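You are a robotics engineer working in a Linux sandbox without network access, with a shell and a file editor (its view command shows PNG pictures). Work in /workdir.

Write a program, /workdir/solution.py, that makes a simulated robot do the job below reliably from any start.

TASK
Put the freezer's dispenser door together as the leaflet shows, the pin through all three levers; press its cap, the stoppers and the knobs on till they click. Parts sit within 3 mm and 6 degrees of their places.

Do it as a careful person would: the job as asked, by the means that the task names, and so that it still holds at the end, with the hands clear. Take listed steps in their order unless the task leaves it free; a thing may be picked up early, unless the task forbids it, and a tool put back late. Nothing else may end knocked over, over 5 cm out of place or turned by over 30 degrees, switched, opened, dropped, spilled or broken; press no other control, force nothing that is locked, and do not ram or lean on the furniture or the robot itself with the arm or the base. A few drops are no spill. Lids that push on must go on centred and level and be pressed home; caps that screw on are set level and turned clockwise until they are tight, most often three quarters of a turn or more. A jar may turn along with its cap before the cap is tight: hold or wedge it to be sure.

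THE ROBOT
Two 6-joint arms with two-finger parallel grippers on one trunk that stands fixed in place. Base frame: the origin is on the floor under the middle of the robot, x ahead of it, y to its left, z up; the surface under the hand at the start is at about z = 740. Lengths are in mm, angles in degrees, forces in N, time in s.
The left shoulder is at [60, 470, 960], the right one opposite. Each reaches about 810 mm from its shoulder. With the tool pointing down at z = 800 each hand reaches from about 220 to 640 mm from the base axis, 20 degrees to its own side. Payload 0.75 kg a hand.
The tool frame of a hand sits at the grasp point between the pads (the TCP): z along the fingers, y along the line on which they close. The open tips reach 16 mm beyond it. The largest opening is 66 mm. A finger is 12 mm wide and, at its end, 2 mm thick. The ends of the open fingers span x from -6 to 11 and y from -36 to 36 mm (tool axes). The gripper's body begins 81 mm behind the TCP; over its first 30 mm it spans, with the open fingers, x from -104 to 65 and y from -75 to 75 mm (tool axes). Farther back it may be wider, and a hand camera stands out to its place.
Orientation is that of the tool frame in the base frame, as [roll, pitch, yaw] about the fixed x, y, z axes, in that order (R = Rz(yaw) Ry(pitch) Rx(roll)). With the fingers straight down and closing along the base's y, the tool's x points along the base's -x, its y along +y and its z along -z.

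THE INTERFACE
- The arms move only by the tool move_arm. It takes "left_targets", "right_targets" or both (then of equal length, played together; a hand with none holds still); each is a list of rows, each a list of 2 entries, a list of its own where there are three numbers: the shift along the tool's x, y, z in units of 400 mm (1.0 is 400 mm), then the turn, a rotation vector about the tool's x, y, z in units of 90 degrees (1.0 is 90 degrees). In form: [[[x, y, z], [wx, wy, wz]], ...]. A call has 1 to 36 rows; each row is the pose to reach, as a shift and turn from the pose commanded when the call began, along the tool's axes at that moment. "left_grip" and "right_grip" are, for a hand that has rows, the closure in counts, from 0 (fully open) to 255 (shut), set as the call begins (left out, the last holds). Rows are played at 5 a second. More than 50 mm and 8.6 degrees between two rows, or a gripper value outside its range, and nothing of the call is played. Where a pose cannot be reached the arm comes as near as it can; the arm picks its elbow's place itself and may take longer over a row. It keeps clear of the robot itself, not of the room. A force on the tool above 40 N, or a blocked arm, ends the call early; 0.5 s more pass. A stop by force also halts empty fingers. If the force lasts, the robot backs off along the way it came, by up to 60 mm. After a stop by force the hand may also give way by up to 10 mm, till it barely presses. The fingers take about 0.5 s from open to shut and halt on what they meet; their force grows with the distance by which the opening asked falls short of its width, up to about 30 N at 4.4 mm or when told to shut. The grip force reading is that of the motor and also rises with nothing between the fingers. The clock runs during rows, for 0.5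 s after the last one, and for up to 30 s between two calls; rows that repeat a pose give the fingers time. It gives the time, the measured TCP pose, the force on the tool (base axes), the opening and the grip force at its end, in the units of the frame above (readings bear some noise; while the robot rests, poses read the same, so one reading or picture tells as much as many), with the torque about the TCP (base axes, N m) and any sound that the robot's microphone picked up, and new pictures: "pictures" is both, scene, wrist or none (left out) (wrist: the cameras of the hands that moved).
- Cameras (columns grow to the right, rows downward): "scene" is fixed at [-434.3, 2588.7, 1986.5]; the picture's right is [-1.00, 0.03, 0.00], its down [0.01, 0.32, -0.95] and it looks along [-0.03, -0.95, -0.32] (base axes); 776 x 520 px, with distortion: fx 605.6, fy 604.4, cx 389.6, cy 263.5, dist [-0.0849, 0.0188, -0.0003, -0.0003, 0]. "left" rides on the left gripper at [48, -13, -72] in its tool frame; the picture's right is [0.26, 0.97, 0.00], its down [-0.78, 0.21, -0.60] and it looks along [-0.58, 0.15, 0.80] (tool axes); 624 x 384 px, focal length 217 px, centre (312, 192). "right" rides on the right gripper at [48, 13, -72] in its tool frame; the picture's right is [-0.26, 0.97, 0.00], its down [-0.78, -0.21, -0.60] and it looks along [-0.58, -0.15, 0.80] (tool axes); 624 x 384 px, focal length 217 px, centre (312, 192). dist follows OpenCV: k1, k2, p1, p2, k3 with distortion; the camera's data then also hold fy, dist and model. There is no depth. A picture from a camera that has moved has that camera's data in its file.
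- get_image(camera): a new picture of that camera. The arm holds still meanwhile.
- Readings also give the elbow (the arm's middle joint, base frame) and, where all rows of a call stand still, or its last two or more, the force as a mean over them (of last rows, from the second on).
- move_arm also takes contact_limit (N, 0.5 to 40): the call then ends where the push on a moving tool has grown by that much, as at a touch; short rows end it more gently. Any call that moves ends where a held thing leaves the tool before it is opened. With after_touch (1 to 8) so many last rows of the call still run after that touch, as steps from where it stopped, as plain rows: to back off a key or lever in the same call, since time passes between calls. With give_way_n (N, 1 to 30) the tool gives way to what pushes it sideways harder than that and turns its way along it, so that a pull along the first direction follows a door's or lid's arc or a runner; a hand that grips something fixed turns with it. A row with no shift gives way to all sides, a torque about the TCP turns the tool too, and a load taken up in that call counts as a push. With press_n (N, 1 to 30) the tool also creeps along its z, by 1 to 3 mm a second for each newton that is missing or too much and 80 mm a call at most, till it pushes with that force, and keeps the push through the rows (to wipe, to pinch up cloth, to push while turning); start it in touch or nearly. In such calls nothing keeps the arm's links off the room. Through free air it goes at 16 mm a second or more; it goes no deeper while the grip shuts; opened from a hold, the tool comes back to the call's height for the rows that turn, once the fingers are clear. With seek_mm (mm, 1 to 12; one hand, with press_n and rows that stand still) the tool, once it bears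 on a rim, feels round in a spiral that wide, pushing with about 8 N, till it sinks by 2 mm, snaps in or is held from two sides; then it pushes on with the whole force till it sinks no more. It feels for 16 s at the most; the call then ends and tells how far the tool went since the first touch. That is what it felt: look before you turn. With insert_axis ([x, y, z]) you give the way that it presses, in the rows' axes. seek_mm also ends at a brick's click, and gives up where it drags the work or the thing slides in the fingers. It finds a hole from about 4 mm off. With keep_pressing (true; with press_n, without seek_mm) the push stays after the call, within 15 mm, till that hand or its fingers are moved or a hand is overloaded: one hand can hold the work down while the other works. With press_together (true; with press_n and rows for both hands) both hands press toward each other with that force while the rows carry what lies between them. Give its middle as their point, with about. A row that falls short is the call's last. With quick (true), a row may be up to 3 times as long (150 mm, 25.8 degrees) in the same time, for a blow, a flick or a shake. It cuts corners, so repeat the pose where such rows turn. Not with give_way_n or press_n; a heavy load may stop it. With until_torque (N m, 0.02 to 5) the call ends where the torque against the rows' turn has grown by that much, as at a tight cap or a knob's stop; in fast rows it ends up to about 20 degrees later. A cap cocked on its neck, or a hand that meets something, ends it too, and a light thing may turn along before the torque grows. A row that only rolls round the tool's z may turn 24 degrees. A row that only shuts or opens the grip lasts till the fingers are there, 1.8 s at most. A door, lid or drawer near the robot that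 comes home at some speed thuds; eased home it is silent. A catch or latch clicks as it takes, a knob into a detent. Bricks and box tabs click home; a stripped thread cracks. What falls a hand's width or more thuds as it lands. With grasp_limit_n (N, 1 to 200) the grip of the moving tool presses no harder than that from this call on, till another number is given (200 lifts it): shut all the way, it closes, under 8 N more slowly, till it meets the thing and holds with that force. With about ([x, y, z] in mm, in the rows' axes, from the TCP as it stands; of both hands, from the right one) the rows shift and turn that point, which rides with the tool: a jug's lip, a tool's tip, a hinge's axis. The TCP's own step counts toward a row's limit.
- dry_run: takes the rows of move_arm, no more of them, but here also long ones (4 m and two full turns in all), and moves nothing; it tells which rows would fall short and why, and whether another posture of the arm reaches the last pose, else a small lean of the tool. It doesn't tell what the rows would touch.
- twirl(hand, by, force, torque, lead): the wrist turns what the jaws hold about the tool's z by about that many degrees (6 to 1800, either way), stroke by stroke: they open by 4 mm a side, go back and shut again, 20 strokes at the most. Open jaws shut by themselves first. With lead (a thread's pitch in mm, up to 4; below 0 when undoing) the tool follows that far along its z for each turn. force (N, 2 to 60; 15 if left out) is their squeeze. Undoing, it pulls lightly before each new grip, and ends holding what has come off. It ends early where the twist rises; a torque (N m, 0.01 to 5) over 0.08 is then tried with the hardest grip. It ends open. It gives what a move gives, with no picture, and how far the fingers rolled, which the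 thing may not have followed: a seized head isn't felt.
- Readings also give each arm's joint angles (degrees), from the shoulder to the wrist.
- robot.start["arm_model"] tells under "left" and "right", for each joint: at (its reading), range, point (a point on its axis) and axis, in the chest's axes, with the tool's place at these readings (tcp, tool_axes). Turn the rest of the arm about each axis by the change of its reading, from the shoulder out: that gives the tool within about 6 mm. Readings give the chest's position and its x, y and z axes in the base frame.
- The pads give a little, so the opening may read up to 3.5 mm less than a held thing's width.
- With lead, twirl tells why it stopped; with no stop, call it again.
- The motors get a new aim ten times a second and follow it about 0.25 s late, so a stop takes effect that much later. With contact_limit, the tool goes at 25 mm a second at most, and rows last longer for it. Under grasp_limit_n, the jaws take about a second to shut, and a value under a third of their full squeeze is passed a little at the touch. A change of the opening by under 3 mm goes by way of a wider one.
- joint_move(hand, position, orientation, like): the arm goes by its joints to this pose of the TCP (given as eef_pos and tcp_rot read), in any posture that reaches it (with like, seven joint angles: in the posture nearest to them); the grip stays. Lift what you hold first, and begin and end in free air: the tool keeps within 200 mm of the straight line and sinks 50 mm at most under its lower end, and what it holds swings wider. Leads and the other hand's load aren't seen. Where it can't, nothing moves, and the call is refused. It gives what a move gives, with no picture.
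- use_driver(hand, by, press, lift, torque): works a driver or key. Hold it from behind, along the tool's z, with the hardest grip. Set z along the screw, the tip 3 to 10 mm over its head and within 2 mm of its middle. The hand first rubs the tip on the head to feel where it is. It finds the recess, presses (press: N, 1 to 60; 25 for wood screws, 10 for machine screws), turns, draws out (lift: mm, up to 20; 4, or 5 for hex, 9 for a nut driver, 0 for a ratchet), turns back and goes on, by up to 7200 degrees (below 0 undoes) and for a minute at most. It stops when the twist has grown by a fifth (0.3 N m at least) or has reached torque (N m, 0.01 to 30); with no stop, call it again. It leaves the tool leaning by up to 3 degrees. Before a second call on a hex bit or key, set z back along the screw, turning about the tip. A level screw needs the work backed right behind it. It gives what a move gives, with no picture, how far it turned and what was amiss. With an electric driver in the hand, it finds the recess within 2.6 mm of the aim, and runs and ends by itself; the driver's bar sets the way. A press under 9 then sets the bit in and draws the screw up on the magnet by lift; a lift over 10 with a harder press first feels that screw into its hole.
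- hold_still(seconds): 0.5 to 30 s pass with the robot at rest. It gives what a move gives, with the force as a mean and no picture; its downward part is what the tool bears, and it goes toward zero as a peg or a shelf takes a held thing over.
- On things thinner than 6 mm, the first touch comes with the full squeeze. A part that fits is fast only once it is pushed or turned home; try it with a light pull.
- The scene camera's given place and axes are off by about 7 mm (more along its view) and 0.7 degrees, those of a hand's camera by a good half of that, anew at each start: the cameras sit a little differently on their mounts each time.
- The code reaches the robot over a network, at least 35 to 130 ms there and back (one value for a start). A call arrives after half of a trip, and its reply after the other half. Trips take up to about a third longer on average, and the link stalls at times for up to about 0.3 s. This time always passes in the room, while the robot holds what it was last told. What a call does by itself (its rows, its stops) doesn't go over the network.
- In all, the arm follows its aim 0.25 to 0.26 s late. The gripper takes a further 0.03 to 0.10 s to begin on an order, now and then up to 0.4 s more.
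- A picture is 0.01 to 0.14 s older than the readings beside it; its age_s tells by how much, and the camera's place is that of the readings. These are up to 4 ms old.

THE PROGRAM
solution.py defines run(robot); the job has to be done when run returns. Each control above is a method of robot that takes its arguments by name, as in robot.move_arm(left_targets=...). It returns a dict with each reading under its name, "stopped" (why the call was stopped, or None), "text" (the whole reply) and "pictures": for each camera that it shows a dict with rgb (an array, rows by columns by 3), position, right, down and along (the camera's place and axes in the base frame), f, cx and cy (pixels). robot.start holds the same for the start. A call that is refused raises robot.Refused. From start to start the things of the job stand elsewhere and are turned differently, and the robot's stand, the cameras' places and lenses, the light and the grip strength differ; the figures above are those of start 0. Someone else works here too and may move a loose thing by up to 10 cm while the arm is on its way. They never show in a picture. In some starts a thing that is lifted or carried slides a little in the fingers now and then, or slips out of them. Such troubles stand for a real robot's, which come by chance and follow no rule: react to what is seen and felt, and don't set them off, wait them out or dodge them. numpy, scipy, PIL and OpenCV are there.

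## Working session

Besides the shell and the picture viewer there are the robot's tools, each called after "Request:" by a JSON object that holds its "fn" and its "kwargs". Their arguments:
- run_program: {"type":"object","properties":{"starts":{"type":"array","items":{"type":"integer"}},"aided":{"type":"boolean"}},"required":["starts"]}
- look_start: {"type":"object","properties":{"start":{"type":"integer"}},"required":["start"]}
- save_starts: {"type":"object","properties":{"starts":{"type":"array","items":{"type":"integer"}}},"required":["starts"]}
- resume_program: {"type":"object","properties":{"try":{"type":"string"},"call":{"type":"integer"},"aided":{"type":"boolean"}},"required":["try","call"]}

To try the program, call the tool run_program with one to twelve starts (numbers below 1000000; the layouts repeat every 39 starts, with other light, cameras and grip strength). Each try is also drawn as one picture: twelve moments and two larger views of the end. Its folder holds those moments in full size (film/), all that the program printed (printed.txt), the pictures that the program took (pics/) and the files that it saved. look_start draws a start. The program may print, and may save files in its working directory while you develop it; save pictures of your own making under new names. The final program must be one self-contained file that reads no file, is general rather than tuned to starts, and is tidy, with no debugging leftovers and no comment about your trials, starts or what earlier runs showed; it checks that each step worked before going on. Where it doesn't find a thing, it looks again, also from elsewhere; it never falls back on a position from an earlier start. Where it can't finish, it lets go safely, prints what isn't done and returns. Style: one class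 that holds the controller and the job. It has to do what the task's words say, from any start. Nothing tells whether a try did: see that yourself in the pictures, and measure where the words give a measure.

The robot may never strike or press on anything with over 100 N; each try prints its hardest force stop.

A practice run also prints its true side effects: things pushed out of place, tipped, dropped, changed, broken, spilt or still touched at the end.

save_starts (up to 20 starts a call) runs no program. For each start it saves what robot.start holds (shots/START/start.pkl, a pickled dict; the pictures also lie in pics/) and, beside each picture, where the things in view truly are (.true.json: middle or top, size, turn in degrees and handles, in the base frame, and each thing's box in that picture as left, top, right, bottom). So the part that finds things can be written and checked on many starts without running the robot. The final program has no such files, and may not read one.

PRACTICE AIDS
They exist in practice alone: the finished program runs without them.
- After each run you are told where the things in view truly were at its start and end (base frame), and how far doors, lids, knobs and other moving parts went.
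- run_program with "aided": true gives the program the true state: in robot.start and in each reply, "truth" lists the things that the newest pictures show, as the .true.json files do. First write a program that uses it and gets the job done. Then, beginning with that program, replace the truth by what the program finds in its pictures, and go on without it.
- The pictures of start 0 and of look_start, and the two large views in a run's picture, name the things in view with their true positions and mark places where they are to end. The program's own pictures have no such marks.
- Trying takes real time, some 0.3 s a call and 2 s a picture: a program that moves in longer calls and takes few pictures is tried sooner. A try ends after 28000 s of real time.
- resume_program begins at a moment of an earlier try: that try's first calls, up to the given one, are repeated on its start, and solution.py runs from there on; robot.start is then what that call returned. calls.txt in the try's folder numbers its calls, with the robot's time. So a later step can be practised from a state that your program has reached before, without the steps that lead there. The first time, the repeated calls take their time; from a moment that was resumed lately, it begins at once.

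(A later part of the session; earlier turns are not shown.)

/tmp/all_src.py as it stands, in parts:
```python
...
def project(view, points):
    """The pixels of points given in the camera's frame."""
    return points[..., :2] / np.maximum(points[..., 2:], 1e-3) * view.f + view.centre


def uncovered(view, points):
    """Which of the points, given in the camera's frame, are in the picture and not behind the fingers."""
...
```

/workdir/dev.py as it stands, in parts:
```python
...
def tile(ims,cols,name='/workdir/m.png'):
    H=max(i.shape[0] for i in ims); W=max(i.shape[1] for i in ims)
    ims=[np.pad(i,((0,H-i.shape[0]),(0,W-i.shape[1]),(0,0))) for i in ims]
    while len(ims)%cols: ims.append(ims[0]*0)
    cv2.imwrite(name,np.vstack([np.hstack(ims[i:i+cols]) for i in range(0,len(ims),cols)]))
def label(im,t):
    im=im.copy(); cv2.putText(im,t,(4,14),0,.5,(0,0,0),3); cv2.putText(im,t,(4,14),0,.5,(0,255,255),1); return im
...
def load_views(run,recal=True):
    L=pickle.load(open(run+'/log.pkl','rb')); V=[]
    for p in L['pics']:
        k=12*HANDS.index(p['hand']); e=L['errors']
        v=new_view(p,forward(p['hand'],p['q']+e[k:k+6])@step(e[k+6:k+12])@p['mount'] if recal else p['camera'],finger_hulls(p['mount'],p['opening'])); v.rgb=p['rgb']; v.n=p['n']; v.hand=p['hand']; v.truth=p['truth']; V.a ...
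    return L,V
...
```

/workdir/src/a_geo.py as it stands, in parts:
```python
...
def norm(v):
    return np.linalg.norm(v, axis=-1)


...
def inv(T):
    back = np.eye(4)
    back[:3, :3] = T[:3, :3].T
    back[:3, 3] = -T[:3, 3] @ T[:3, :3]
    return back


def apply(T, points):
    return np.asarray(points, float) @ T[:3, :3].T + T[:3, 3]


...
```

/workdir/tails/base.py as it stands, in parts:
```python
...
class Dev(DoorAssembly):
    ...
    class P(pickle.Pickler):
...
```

Request:
{"fn": "run_program", "kwargs": {"starts": [5,15,19,26,28,34,35], "aided": true}}

```text
start 5: the program ran to its end; ended at 104 s after 53 calls; force stops 0; side effects: none; picture: runs/021_start5/film.png
truly, at the start (base frame, mm): draw valve middle [589.0, 228.0, 784.0], turned 62.0 degrees; draw lever middle [428.0, 458.0, 785.0], turned -139.0 degrees; twist valve middle [505.0, 480.0, 784.0], turned 165.0 degrees; draw lever middle [441.0, 251.0, 785.0], turned -100.0 degrees; draw valve middle [654.0, 100.0, 784.0], turned -113.0 degrees; draw lever middle [642.0, 9.0, 785.0], turned 174.0 degrees; pivot pin middle [395.0, -176.0, 762.0], turned 0.0 degrees; lever knob middle [749.0, -306.0, 761.0], turned -26.0 degrees; lever knob middle [622.0, -266.0, 761.0], turned -56.0 degrees; lever knob middle [330.0, -103.0, 761.0], turned 8.0 degrees; prime stopper middle [407.0, -27.0, 764.0], turned -96.0 degrees; prime stopper middle [687.0, -113.0, 764.0], turned 3.0 degrees; pin cap middle [639.0, 249.0, 752.0], turned 21.0 degrees; dispenser door middle [519.0, 50.0, 809.0], turned -90.0 degrees
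truly, at the end (base frame, mm): draw valve middle [589.0, 228.0, 784.0], turned 62.0 degrees; draw lever middle [428.0, 458.0, 785.0], turned -139.0 degrees; twist valve middle [505.0, 480.0, 784.0], turned 165.0 degrees; draw lever middle [441.0, 251.0, 785.0], turned -100.0 degrees; draw valve middle [654.0, 100.0, 784.0], turned -113.0 degrees; draw lever middle [642.0, 9.0, 785.0], turned 174.0 degrees; pivot pin middle [395.0, -176.0, 762.0], turned 0.0 degrees; lever knob middle [749.0, -306.0, 761.0], turned -26.0 degrees; lever knob middle [330.0, -103.0, 761.0], turned 8.0 degrees; prime stopper middle [407.0, -27.0, 764.0], turned -96.0 degrees; prime stopper middle [687.0, -113.0, 764.0], turned 3.0 degrees; pin cap middle [639.0, 249.0, 752.0], turned 21.0 degrees; dispenser door middle [519.0, 50.0, 809.0], turned -90.0 degrees; leaflet middle [833.0, -54.0, 873.0], turned -92.0 degrees
[53] FOUND door(522,54) leaf(740,-44) foot(740,-44) bloc(812,-528) hold(549,-206) crad(399,-183) valv(589,233) valv(503,485) valv(655,105) stop(410,-25) stop(691,-109) pin(399,-76) cap(639,254) knob(755,-301) knob(627,-262) knob(333,-101) leve(415,473) leve(646,29) leve(425,257)
calls 53 pics 24 cpu 36

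start 15: the program ran to its end; ended at 108 s after 53 calls; force stops 0; side effects: none; picture: runs/021_start15/film.png
truly, at the start (base frame, mm): draw valve middle [742.0, 285.0, 784.0], turned -6.0 degrees; draw lever middle [471.0, 401.0, 785.0], turned 69.0 degrees; twist valve middle [625.0, 326.0, 784.0], turned -9.0 degrees; draw lever middle [692.0, 235.0, 785.0], turned 90.0 degrees; draw valve middle [351.0, 259.0, 784.0], turned -85.0 degrees; draw lever middle [567.0, 447.0, 785.0], turned -70.0 degrees; pivot pin middle [395.0, -176.0, 762.0], turned 0.0 degrees; lever knob middle [716.0, -325.0, 761.0], turned 163.0 degrees; lever knob middle [614.0, -13.0, 761.0], turned -13.0 degrees; lever knob middle [487.0, -275.0, 761.0], turned -17.0 degrees; prime stopper middle [494.0, -363.0, 764.0], turned -107.0 degrees; prime stopper middle [474.0, -128.0, 764.0], turned -57.0 degrees; pin cap middle [565.0, 369.0, 752.0], turned 50.0 degrees; dispenser door middle [519.0, 50.0, 809.0], turned -90.0 degrees
truly, at the end (base frame, mm): draw valve middle [742.0, 285.0, 784.0], turned -6.0 degrees; draw lever middle [471.0, 401.0, 785.0], turned 69.0 degrees; twist valve middle [625.0, 326.0, 784.0], turned -9.0 degrees; draw lever middle [692.0, 235.0, 785.0], turned 90.0 degrees; draw valve middle [351.0, 259.0, 784.0], turned -85.0 degrees; draw lever middle [567.0, 447.0, 785.0], turned -70.0 degrees; pivot pin middle [395.0, -176.0, 762.0], turned 0.0 degrees; lever knob middle [716.0, -325.0, 761.0], turned 163.0 degrees; lever knob middle [614.0, -13.0, 761.0], turned -13.0 degrees; lever knob middle [487.0, -275.0, 761.0], turned -17.0 degrees; prime stopper middle [494.0, -363.0, 764.0], turned -107.0 degrees; prime stopper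 middle [474.0, -128.0, 764.0], turned -57.0 degrees; pin cap middle [565.0, 369.0, 752.0], turned 50.0 degrees; dispenser door middle [519.0, 50.0, 809.0], turned -90.0 degrees; leaflet middle [786.0, -27.0, 873.0], turned -103.0 degrees
[53] FOUND door(517,52) leaf(688,-4) foot(688,-4) bloc(806,-532) hold(542,-209) crad(392,-185) valv(348,261) valv(623,328) valv(740,288) stop(471,-127) stop(491,-362) pin(392,-77) cap(562,371) knob(714,-324) knob(611,-11) knob(484,-274) leve(482,397) leve(549,444) leve(705,237)
calls 53 pics 24 cpu 52

start 19: the program ran to its end; ended at 103 s after 53 calls; force stops 0; side effects: none; picture: runs/021_start19/film.png
truly, at the start (base frame, mm): draw valve middle [453.0, 298.0, 784.0], turned -144.0 degrees; draw lever middle [606.0, 234.0, 785.0], turned -69.0 degrees; twist valve middle [630.0, 91.0, 784.0], turned -25.0 degrees; draw lever middle [522.0, 256.0, 785.0], turned 4.0 degrees; draw valve middle [369.0, 46.0, 784.0], turned 160.0 degrees; draw lever middle [662.0, 19.0, 785.0], turned -138.0 degrees; pivot pin middle [395.0, -326.0, 762.0], turned 0.0 degrees; lever knob middle [678.0, -171.0, 761.0], turned 45.0 degrees; lever knob middle [651.0, -56.0, 761.0], turned -42.0 degrees; prime stopper middle [355.0, -107.0, 764.0], turned 150.0 degrees; prime stopper middle [605.0, -267.0, 764.0], turned -27.0 degrees; pin cap middle [376.0, 103.0, 752.0], turned 70.0 degrees; dispenser door middle [519.0, -100.0, 809.0], turned -90.0 degrees
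truly, at the end (base frame, mm): draw valve middle [453.0, 298.0, 784.0], turned -144.0 degrees; draw lever middle [606.0, 234.0, 785.0], turned -69.0 degrees; twist valve middle [630.0, 91.0, 784.0], turned -25.0 degrees; draw lever middle [522.0, 256.0, 785.0], turned 4.0 degrees; draw valve middle [369.0, 46.0, 784.0], turned 160.0 degrees; draw lever middle [662.0, 19.0, 785.0], turned -138.0 degrees; pivot pin middle [395.0, -326.0, 762.0], turned 0.0 degrees; lever knob middle [678.0, -171.0, 761.0], turned 45.0 degrees; lever knob middle [651.0, -56.0, 761.0], turned -42.0 degrees; lever knob middle [570.0, -463.0, 761.0], turned 112.0 degrees; prime stopper middle [355.0, -107.0, 764.0], turned 150.0 degrees; prime stopper middle [605.0, -267.0, 764.0], turned -27.0 degrees; pin cap middle [376.0, 103.0, 752.0], turned 70.0 degrees; dispenser door middle [519.0, -100.0, 809.0], turned -90.0 degrees; leaflet middle [845.0, -101.0, 873.0], turned -94.0 degrees
[53] FOUND door(524,-98) leaf(752,-96) foot(752,-96) bloc(824,-680) hold(551,-358) crad(401,-334) valv(454,300) valv(633,94) valv(372,47) stop(610,-265) stop(359,-106) pin(401,-228) cap(379,104) knob(683,-169) knob(656,-53) knob(577,-460) leve(655,33) leve(594,231) leve(526,243)
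calls 53 pics 24 cpu 50

start 26: the program ran to its end; ended at 176 s after 86 calls; force stops 0; side effects: none; picture: runs/021_start26/film.png
truly, at the start (base frame, mm): draw valve middle [425.0, 133.0, 784.0], turned 135.0 degrees; draw lever middle [377.0, 214.0, 785.0], turned -110.0 degrees; twist valve middle [414.0, 55.0, 784.0], turned -159.0 degrees; draw lever middle [402.0, 400.0, 785.0], turned -106.0 degrees; draw valve middle [680.0, 276.0, 784.0], turned -166.0 degrees; draw lever middle [597.0, 230.0, 785.0], turned 99.0 degrees; pivot pin middle [395.0, -276.0, 762.0], turned 0.0 degrees; lever knob middle [631.0, -113.0, 761.0], turned 125.0 degrees; lever knob middle [651.0, -50.0, 761.0], turned 55.0 degrees; lever knob middle [612.0, -398.0, 761.0], turned 18.0 degrees; prime stopper middle [349.0, -124.0, 764.0], turned 151.0 degrees; prime stopper middle [603.0, 21.0, 764.0], turned -101.0 degrees; pin cap middle [482.0, 192.0, 752.0], turned 92.0 degrees; dispenser door middle [519.0, -50.0, 809.0], turned -90.0 degrees
truly, at the end (base frame, mm): draw valve middle [425.0, 133.0, 784.0], turned 135.0 degrees; draw lever middle [377.0, 214.0, 785.0], turned -110.0 degrees; twist valve middle [414.0, 55.0, 784.0], turned -159.0 degrees; draw lever middle [402.0, 400.0, 785.0], turned -106.0 degrees; draw valve middle [680.0, 276.0, 784.0], turned -166.0 degrees; draw lever middle [597.0, 230.0, 785.0], turned 99.0 degrees; pivot pin middle [395.0, -276.0, 762.0], turned 0.0 degrees; lever knob middle [631.0, -113.0, 761.0], turned 125.0 degrees; lever knob middle [651.0, -50.0, 761.0], turned 55.0 degrees; lever knob middle [612.0, -398.0, 761.0], turned 18.0 degrees; prime stopper middle [349.0, -124.0, 764.0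], turned 151.0 degrees; prime stopper middle [603.0, 21.0, 764.0], turned -101.0 degrees; pin cap middle [482.0, 192.0, 752.0], turned 92.0 degrees; dispenser door middle [519.0, -50.0, 809.0], turned -90.0 degrees; leaflet middle [840.0, 30.0, 873.0], turned -90.0 degrees
[86] FOUND door(516,-45) leaf(736,36) foot(736,36) bloc(833,-625) hold(544,-305) crad(394,-282) valv(673,284) valv(409,59) valv(418,137) stop(346,-121) stop(598,27) cap(476,197) knob(628,-108) knob(647,-44) knob(611,-392) leve(355,223) leve(606,239) leve(377,408)
calls 86 pics 40 cpu 69

start 28: the program ran to its end; ended at 188 s after 86 calls; force stops 0; side effects: none; picture: runs/021_start28/film.png
truly, at the start (base frame, mm): draw valve middle [613.0, 340.0, 784.0], turned -166.0 degrees; draw lever middle [710.0, 467.0, 785.0], turned 101.0 degrees; twist valve middle [404.0, 166.0, 784.0], turned 92.0 degrees; draw lever middle [381.0, 9.0, 785.0], turned -110.0 degrees; draw valve middle [385.0, 462.0, 784.0], turned -142.0 degrees; draw lever middle [507.0, 298.0, 785.0], turned -163.0 degrees; pivot pin middle [395.0, -176.0, 762.0], turned 0.0 degrees; lever knob middle [333.0, -142.0, 761.0], turned 105.0 degrees; lever knob middle [602.0, -156.0, 761.0], turned 163.0 degrees; lever knob middle [488.0, -298.0, 761.0], turned -170.0 degrees; prime stopper middle [638.0, -9.0, 764.0], turned 83.0 degrees; prime stopper middle [785.0, -341.0, 764.0], turned 12.0 degrees; pin cap middle [607.0, 283.0, 752.0], turned -26.0 degrees; dispenser door middle [519.0, 50.0, 809.0], turned -90.0 degrees
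truly, at the end (base frame, mm): draw valve middle [613.0, 340.0, 784.0], turned -166.0 degrees; draw lever middle [710.0, 467.0, 785.0], turned 101.0 degrees; twist valve middle [404.0, 166.0, 784.0], turned 92.0 degrees; draw valve middle [385.0, 462.0, 784.0], turned -142.0 degrees; draw lever middle [507.0, 298.0, 785.0], turned -163.0 degrees; pivot pin middle [395.0, -176.0, 762.0], turned 0.0 degrees; lever knob middle [602.0, -156.0, 761.0], turned 163.0 degrees; lever knob middle [488.0, -298.0, 761.0], turned -170.0 degrees; prime stopper middle [638.0, -9.0, 764.0], turned 83.0 degrees; prime stopper middle [785.0, -341.0, 764.0], turned 12.0 degrees; pin cap middle [607.0, 283.0, 752.0], turned -26.0 degrees; dispenser door middle [519.0, 50.0, 809.0], turned -90.0 degrees; leaflet middle [806.0, 3.0, 873.0], turned -98.0 degrees
[86] FOUND door(523,47) leaf(712,8) foot(712,8) bloc(840,-544) hold(546,-213) crad(396,-187) valv(391,460) valv(408,165) valv(618,336) stop(641,-13) stop(785,-346) pin(398,-80) cap(611,280) knob(335,-144) knob(604,-159) knob(489,-300) leve(731,466) leve(368,12) bloc(686,-534) bloc(510,298) bloc(924,-59)
calls 86 pics 40 cpu 85

start 34: the program ran to its end; ended at 109 s after 53 calls; force stops 0; side effects: none; picture: runs/021_start34/film.png
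truly, at the start (base frame, mm): draw valve middle [354.0, 254.0, 784.0], turned -69.0 degrees; draw lever middle [413.0, 135.0, 785.0], turned -141.0 degrees; twist valve middle [599.0, -2.0, 784.0], turned -152.0 degrees; draw lever middle [412.0, 27.0, 785.0], turned 107.0 degrees; draw valve middle [501.0, 86.0, 784.0], turned -44.0 degrees; draw lever middle [329.0, -68.0, 785.0], turned -29.0 degrees; pivot pin middle [296.0, -376.0, 762.0], turned 0.0 degrees; lever knob middle [523.0, -51.0, 761.0], turned -18.0 degrees; lever knob middle [708.0, -349.0, 761.0], turned 88.0 degrees; lever knob middle [535.0, -221.0, 761.0], turned 69.0 degrees; prime stopper middle [391.0, -352.0, 764.0], turned 1.0 degrees; prime stopper middle [517.0, -410.0, 764.0], turned -53.0 degrees; pin cap middle [346.0, 117.0, 752.0], turned 140.0 degrees; dispenser door middle [419.0, -150.0, 809.0], turned -90.0 degrees
truly, at the end (base frame, mm): draw valve middle [354.0, 254.0, 784.0], turned -69.0 degrees; draw lever middle [413.0, 135.0, 785.0], turned -141.0 degrees; twist valve middle [599.0, -2.0, 784.0], turned -152.0 degrees; draw lever middle [412.0, 27.0, 785.0], turned 107.0 degrees; draw valve middle [501.0, 86.0, 784.0], turned -44.0 degrees; draw lever middle [329.0, -68.0, 785.0], turned -29.0 degrees; pivot pin middle [296.0, -376.0, 762.0], turned 0.0 degrees; lever knob middle [523.0, -51.0, 761.0], turned -18.0 degrees; lever knob middle [708.0, -349.0, 761.0], turned 88.0 degrees; lever knob middle [535.0, -221.0, 761.0], turned 69.0 degrees; prime stopper middle [391.0, -352.0, 764.0], turned 1.0 degrees; prime stopper middle [517.0, -410.0, 764.0], turned -53.0 degrees; pin cap middle [346.0, 117.0, 752.0], turned 140.0 degrees; dispenser door middle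 [419.0, -150.0, 809.0], turned -90.0 degrees; leaflet middle [745.0, -73.0, 873.0], turned -91.0 degrees
[53] FOUND door(417,-145) leaf(644,-72) foot(644,-72) bloc(720,-726) hold(444,-405) crad(293,-382) valv(347,259) valv(595,3) valv(497,91) stop(516,-405) stop(390,-348) pin(861,255) cap(340,122) knob(519,-46) knob(708,-344) knob(533,-216) leve(319,-77) leve(423,37) leve(397,152)
calls 53 pics 24 cpu 54

start 35: the program ran to its end; ended at 105 s after 53 calls; force stops 0; side effects: none; picture: runs/021_start35/film.png
truly, at the start (base frame, mm): draw valve middle [440.0, 107.0, 784.0], turned 18.0 degrees; draw lever middle [423.0, 169.0, 785.0], turned 161.0 degrees; twist valve middle [403.0, 267.0, 784.0], turned -89.0 degrees; draw lever middle [312.0, 307.0, 785.0], turned -180.0 degrees; draw valve middle [559.0, 137.0, 784.0], turned 76.0 degrees; draw lever middle [292.0, -185.0, 785.0], turned -42.0 degrees; pivot pin middle [345.0, -326.0, 762.0], turned 0.0 degrees; lever knob middle [706.0, -258.0, 761.0], turned -133.0 degrees; lever knob middle [619.0, -44.0, 761.0], turned -40.0 degrees; lever knob middle [408.0, -299.0, 761.0], turned 121.0 degrees; prime stopper middle [470.0, -537.0, 764.0], turned 101.0 degrees; prime stopper middle [485.0, -577.0, 764.0], turned 108.0 degrees; pin cap middle [382.0, 81.0, 752.0], turned 76.0 degrees; dispenser door middle [469.0, -100.0, 809.0], turned -90.0 degrees
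truly, at the end (base frame, mm): draw valve middle [440.0, 107.0, 784.0], turned 18.0 degrees; draw lever middle [423.0, 169.0, 785.0], turned 161.0 degrees; twist valve middle [403.0, 267.0, 784.0], turned -89.0 degrees; draw lever middle [312.0, 307.0, 785.0], turned -180.0 degrees; draw valve middle [559.0, 137.0, 784.0], turned 76.0 degrees; draw lever middle [292.0, -185.0, 785.0], turned -42.0 degrees; pivot pin middle [345.0, -326.0, 762.0], turned 0.0 degrees; lever knob middle [706.0, -258.0, 761.0], turned -133.0 degrees; lever knob middle [619.0, -44.0, 761.0], turned -40.0 degrees; lever knob middle [408.0, -299.0, 761.0], turned 121.0 degrees; prime stopper middle [470.0, -537.0, 764.0], turned 101.0 degrees; prime stopper middle [485.0, -577.0, 764.0], turned 108.0 degrees; dispenser door middle [469.0, -100.0, 809.0], turned -90.0 degrees; leaflet middle [784.0, 27.0, 873.0], turned -99.0 degrees
[53] FOUND door(472,-103) leaf(688,36) foot(688,36) bloc(762,-684) hold(495,-363) crad(346,-340) valv(562,134) valv(407,264) valv(442,104) stop(469,-540) stop(484,-580) pin(348,-231) cap(385,78) knob(707,-262) knob(621,-48) knob(409,-302) leve(283,-200) leve(315,321) leve(431,182)
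calls 53 pics 24 cpu 54
```

```bash
cd /workdir && for r in 26 34 28; do echo == $r; grep -E "mount|leaflet|BEST" runs/021_start$r/notes.txt | sed 's/\[[0-9]*\]//; s/BEST//' | tr -s ' \n' ' '; echo; done; grep -E "cand pin" runs/021_start26/notes.txt | head -8;  grep -E "cand pin" runs/021_start34/notes.txt | head; grep -E "cand lever" runs/021_start28/notes.txt | head -12; grep -E "BEST pin" runs/021_start*/notes.txt
```

```text
== 26
 mount 0.74 [ 53.9 -12.5 -77.8] mount 0.73 [ 46.6 12.2 -67.8] leaflet 1.69 leaflet 1.75 holder 0.6 cradle 0.44 valve 0.51 valve 0.57 valve 0.57 stopper 0.59 stopper 0.59 pin 0.39 cap 0.65 knob 0.6 knob 0.59 knob 0.62 lever 0.48 lever 0.56 lever 0.55 leaflet 1.75 holder 0.63 cradle 0.47 valve 0.52 valve 0.57 valve 0.56 stopper 0.58 stopper 0.59 pin 0.39 cap 0.66 knob 0.52 knob 0.52 knob 0.62 lever 0.58 lever 0.48 lever 0.55 
== 34
 mount 0.75 [ 48.6 -14. -68.9] mount 0.66 [ 45.7 15.8 -69.1] leaflet 1.62 leaflet 1.6 holder 0.51 cradle 0.45 valve 0.46 valve 0.46 valve 0.4 stopper 0.5 stopper 0.52 pin 0.43 cap 0.58 knob 0.44 knob 0.57 knob 0.6 lever 0.48 lever 0.52 lever 0.45 
== 28
 mount 0.71 [ 42.6 -10.5 -68.3] mount 0.74 [ 48.2 14.8 -70.4] leaflet 1.74 leaflet 1.76 holder 0.58 cradle 0.5 valve 0.53 valve 0.57 valve 0.48 stopper 0.57 stopper 0.53 pin 0.39 cap 0.64 knob 0.6 knob 0.54 knob 0.65 lever 0.51 lever 0.58 lever 0.39 leaflet 1.77 holder 0.59 cradle 0.5 valve 0.48 valve 0.57 valve 0.55 stopper 0.59 stopper 0.61 pin 0.51 cap 0.64 knob 0.63 knob 0.56 knob 0.67 lever 0.52 lever 0.6 lever 0.39 
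[53]    cand pin [ 400.  -170.1  743.6] 27 0.71 0.39 436.15 2.07
[53]    cand pin [ 388.  -393.9  743.6] 9 0.67 0.33 400.86 22.88
[53]    cand pin [ 425.  -131.5  743.6] 26 0.61 0.28 485.52 10.62
[53]    cand pin [ 363.  -432.5  743.6] 8 0.59 0.18 446.74 0.24
[53]    cand pin [ 524. -437.  762.] 45 0.59 0.21 579.93 2.83
[53]    cand pin [ 550.9 -471.3  762. ] 46 0.57 0.11 471.07 0.55
[53]    cand pin [744.8 325.  743.6] 21 0.56 0.11 316.88 0.85
[53]    cand pin [392. -91. 762.] 63 0.55 0.19 542.82 4.03
[53]    cand pin [860.   86.1 743.6] 9 0.63 0.35 259.5 0.41
[53]    cand pin [860.   54.1 743.6] 9 0.62 0.33 218.75 0.27
[53]    cand pin [ 326.9 -232.7  762. ] 62 0.61 0.28 440.92 29.32
[53]    cand pin [ 265.1 -531.3  762. ] 44 0.6 0.31 322.61 16.97
[53]    cand pin [860.  281.9 743.6] 27 0.59 0.42 249.07 0.74
[53]    cand pin [ 300. -267.  762.] 63 0.59 0.44 375.05 10.02
[53]    cand pin [860.  309.9 743.6] 27 0.58 0.4 276.35 0.37
[53]    cand pin [ 265.1 -232.7  762. ] 64 0.58 0.32 454.13 23.19
[53]    cand pin [860.  110.1 743.6] 9 0.58 0.36 279.34 0.08
[53]    cand pin [ 292. -497.  762.] 45 0.57 0.38 387.93 3.67
[53]    cand lever [718.  464.  739.6] 0 0.94 0.41 472.95 7.89
[53]    cand lever [729.2 464.8 739.6] 20 0.92 0.52 557.28 5.36
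[53]    cand lever [ 390.4 -270.1  750.6] 107 0.91 0.21 870.31 2.88
[53]    cand lever [515.  308.1 739.6] 24 0.89 0.35 896.33 8.98
[53]    cand lever [502.8 299.2 739.6] 2 0.89 0.38 813.51 1.9
[53]    cand lever [ 395.8 -274.3  753.7] 134 0.88 0.27 739.45 6.39
[53]    cand lever [503.9 307.  739.6] 33 0.85 0.37 957.99 9.52
[53]    cand lever [ 405.6 -105.9  750.6] 89 0.83 0.18 811.49 1.77
[53]    cand lever [ 401.6 -270.1  750.6] 55 0.82 0.17 866.01 4.97
[53]    cand lever [517.8 302.4 739.6] 19 0.82 0.32 937.7 1.0
[53]    cand lever [366.8   7.2 739.6] 2 0.82 0.43 832.75 24.99
[53]    cand lever [505.6 294.2 739.6] 8 0.79 0.33 854.74 0.86
runs/021_start15/notes.txt:[53]  BEST pin 0.48
runs/021_start19/notes.txt:[53]  BEST pin 0.49
runs/021_start26/notes.txt:[53]  BEST pin 0.39
runs/021_start26/notes.txt:[86]  BEST pin 0.39
runs/021_start28/notes.txt:[53]  BEST pin 0.39
runs/021_start28/notes.txt:[86]  BEST pin 0.51
runs/021_start34/notes.txt:[53]  BEST pin 0.43
runs/021_start35/notes.txt:[53]  BEST pin 0.51
runs/021_start5/notes.txt:[53]  BEST pin 0.5
```

```bash
cd /workdir && cat > cv.py <<'E'
# cv.py RUN x y z [n]: crops round a point from the best views
from dev import *
L,V=load_views(glob.glob('runs/*'+sys.argv[1])[0]); P=np.array(list(map(float,sys.argv[2:5]))); ims=[]; half=float(sys.argv[6]) if len(sys.argv)>6 else 70
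for v in sorted(V,key=lambda v:norm(v.camera[:3,3]-P)):
    l=apply(inv(v.camera),P[None])
    if uncovered(v,l)[0]:
        c=project(v,l)[0]; r=v.f*half/l[0,2]; M=np.array([[-r/160,0,c[0]+r],[0,-r/160,c[1]+r]])
        ims.append(label(cv2.warpAffine(v.rgb[:,:,::-1].copy(),M,(320,320),flags=cv2.WARP_INVERSE_MAP|cv2.INTER_CUBIC),'%d %s %d'%(v.n,v.hand,norm(l[0]))))
tile(ims[:int(sys.argv[5]) if len(sys.argv)>5 else 8],4)
E
OMP_NUM_THREADS=1 python cv.py 021_start28 510 298 785 8
```

```text
(no output)
```

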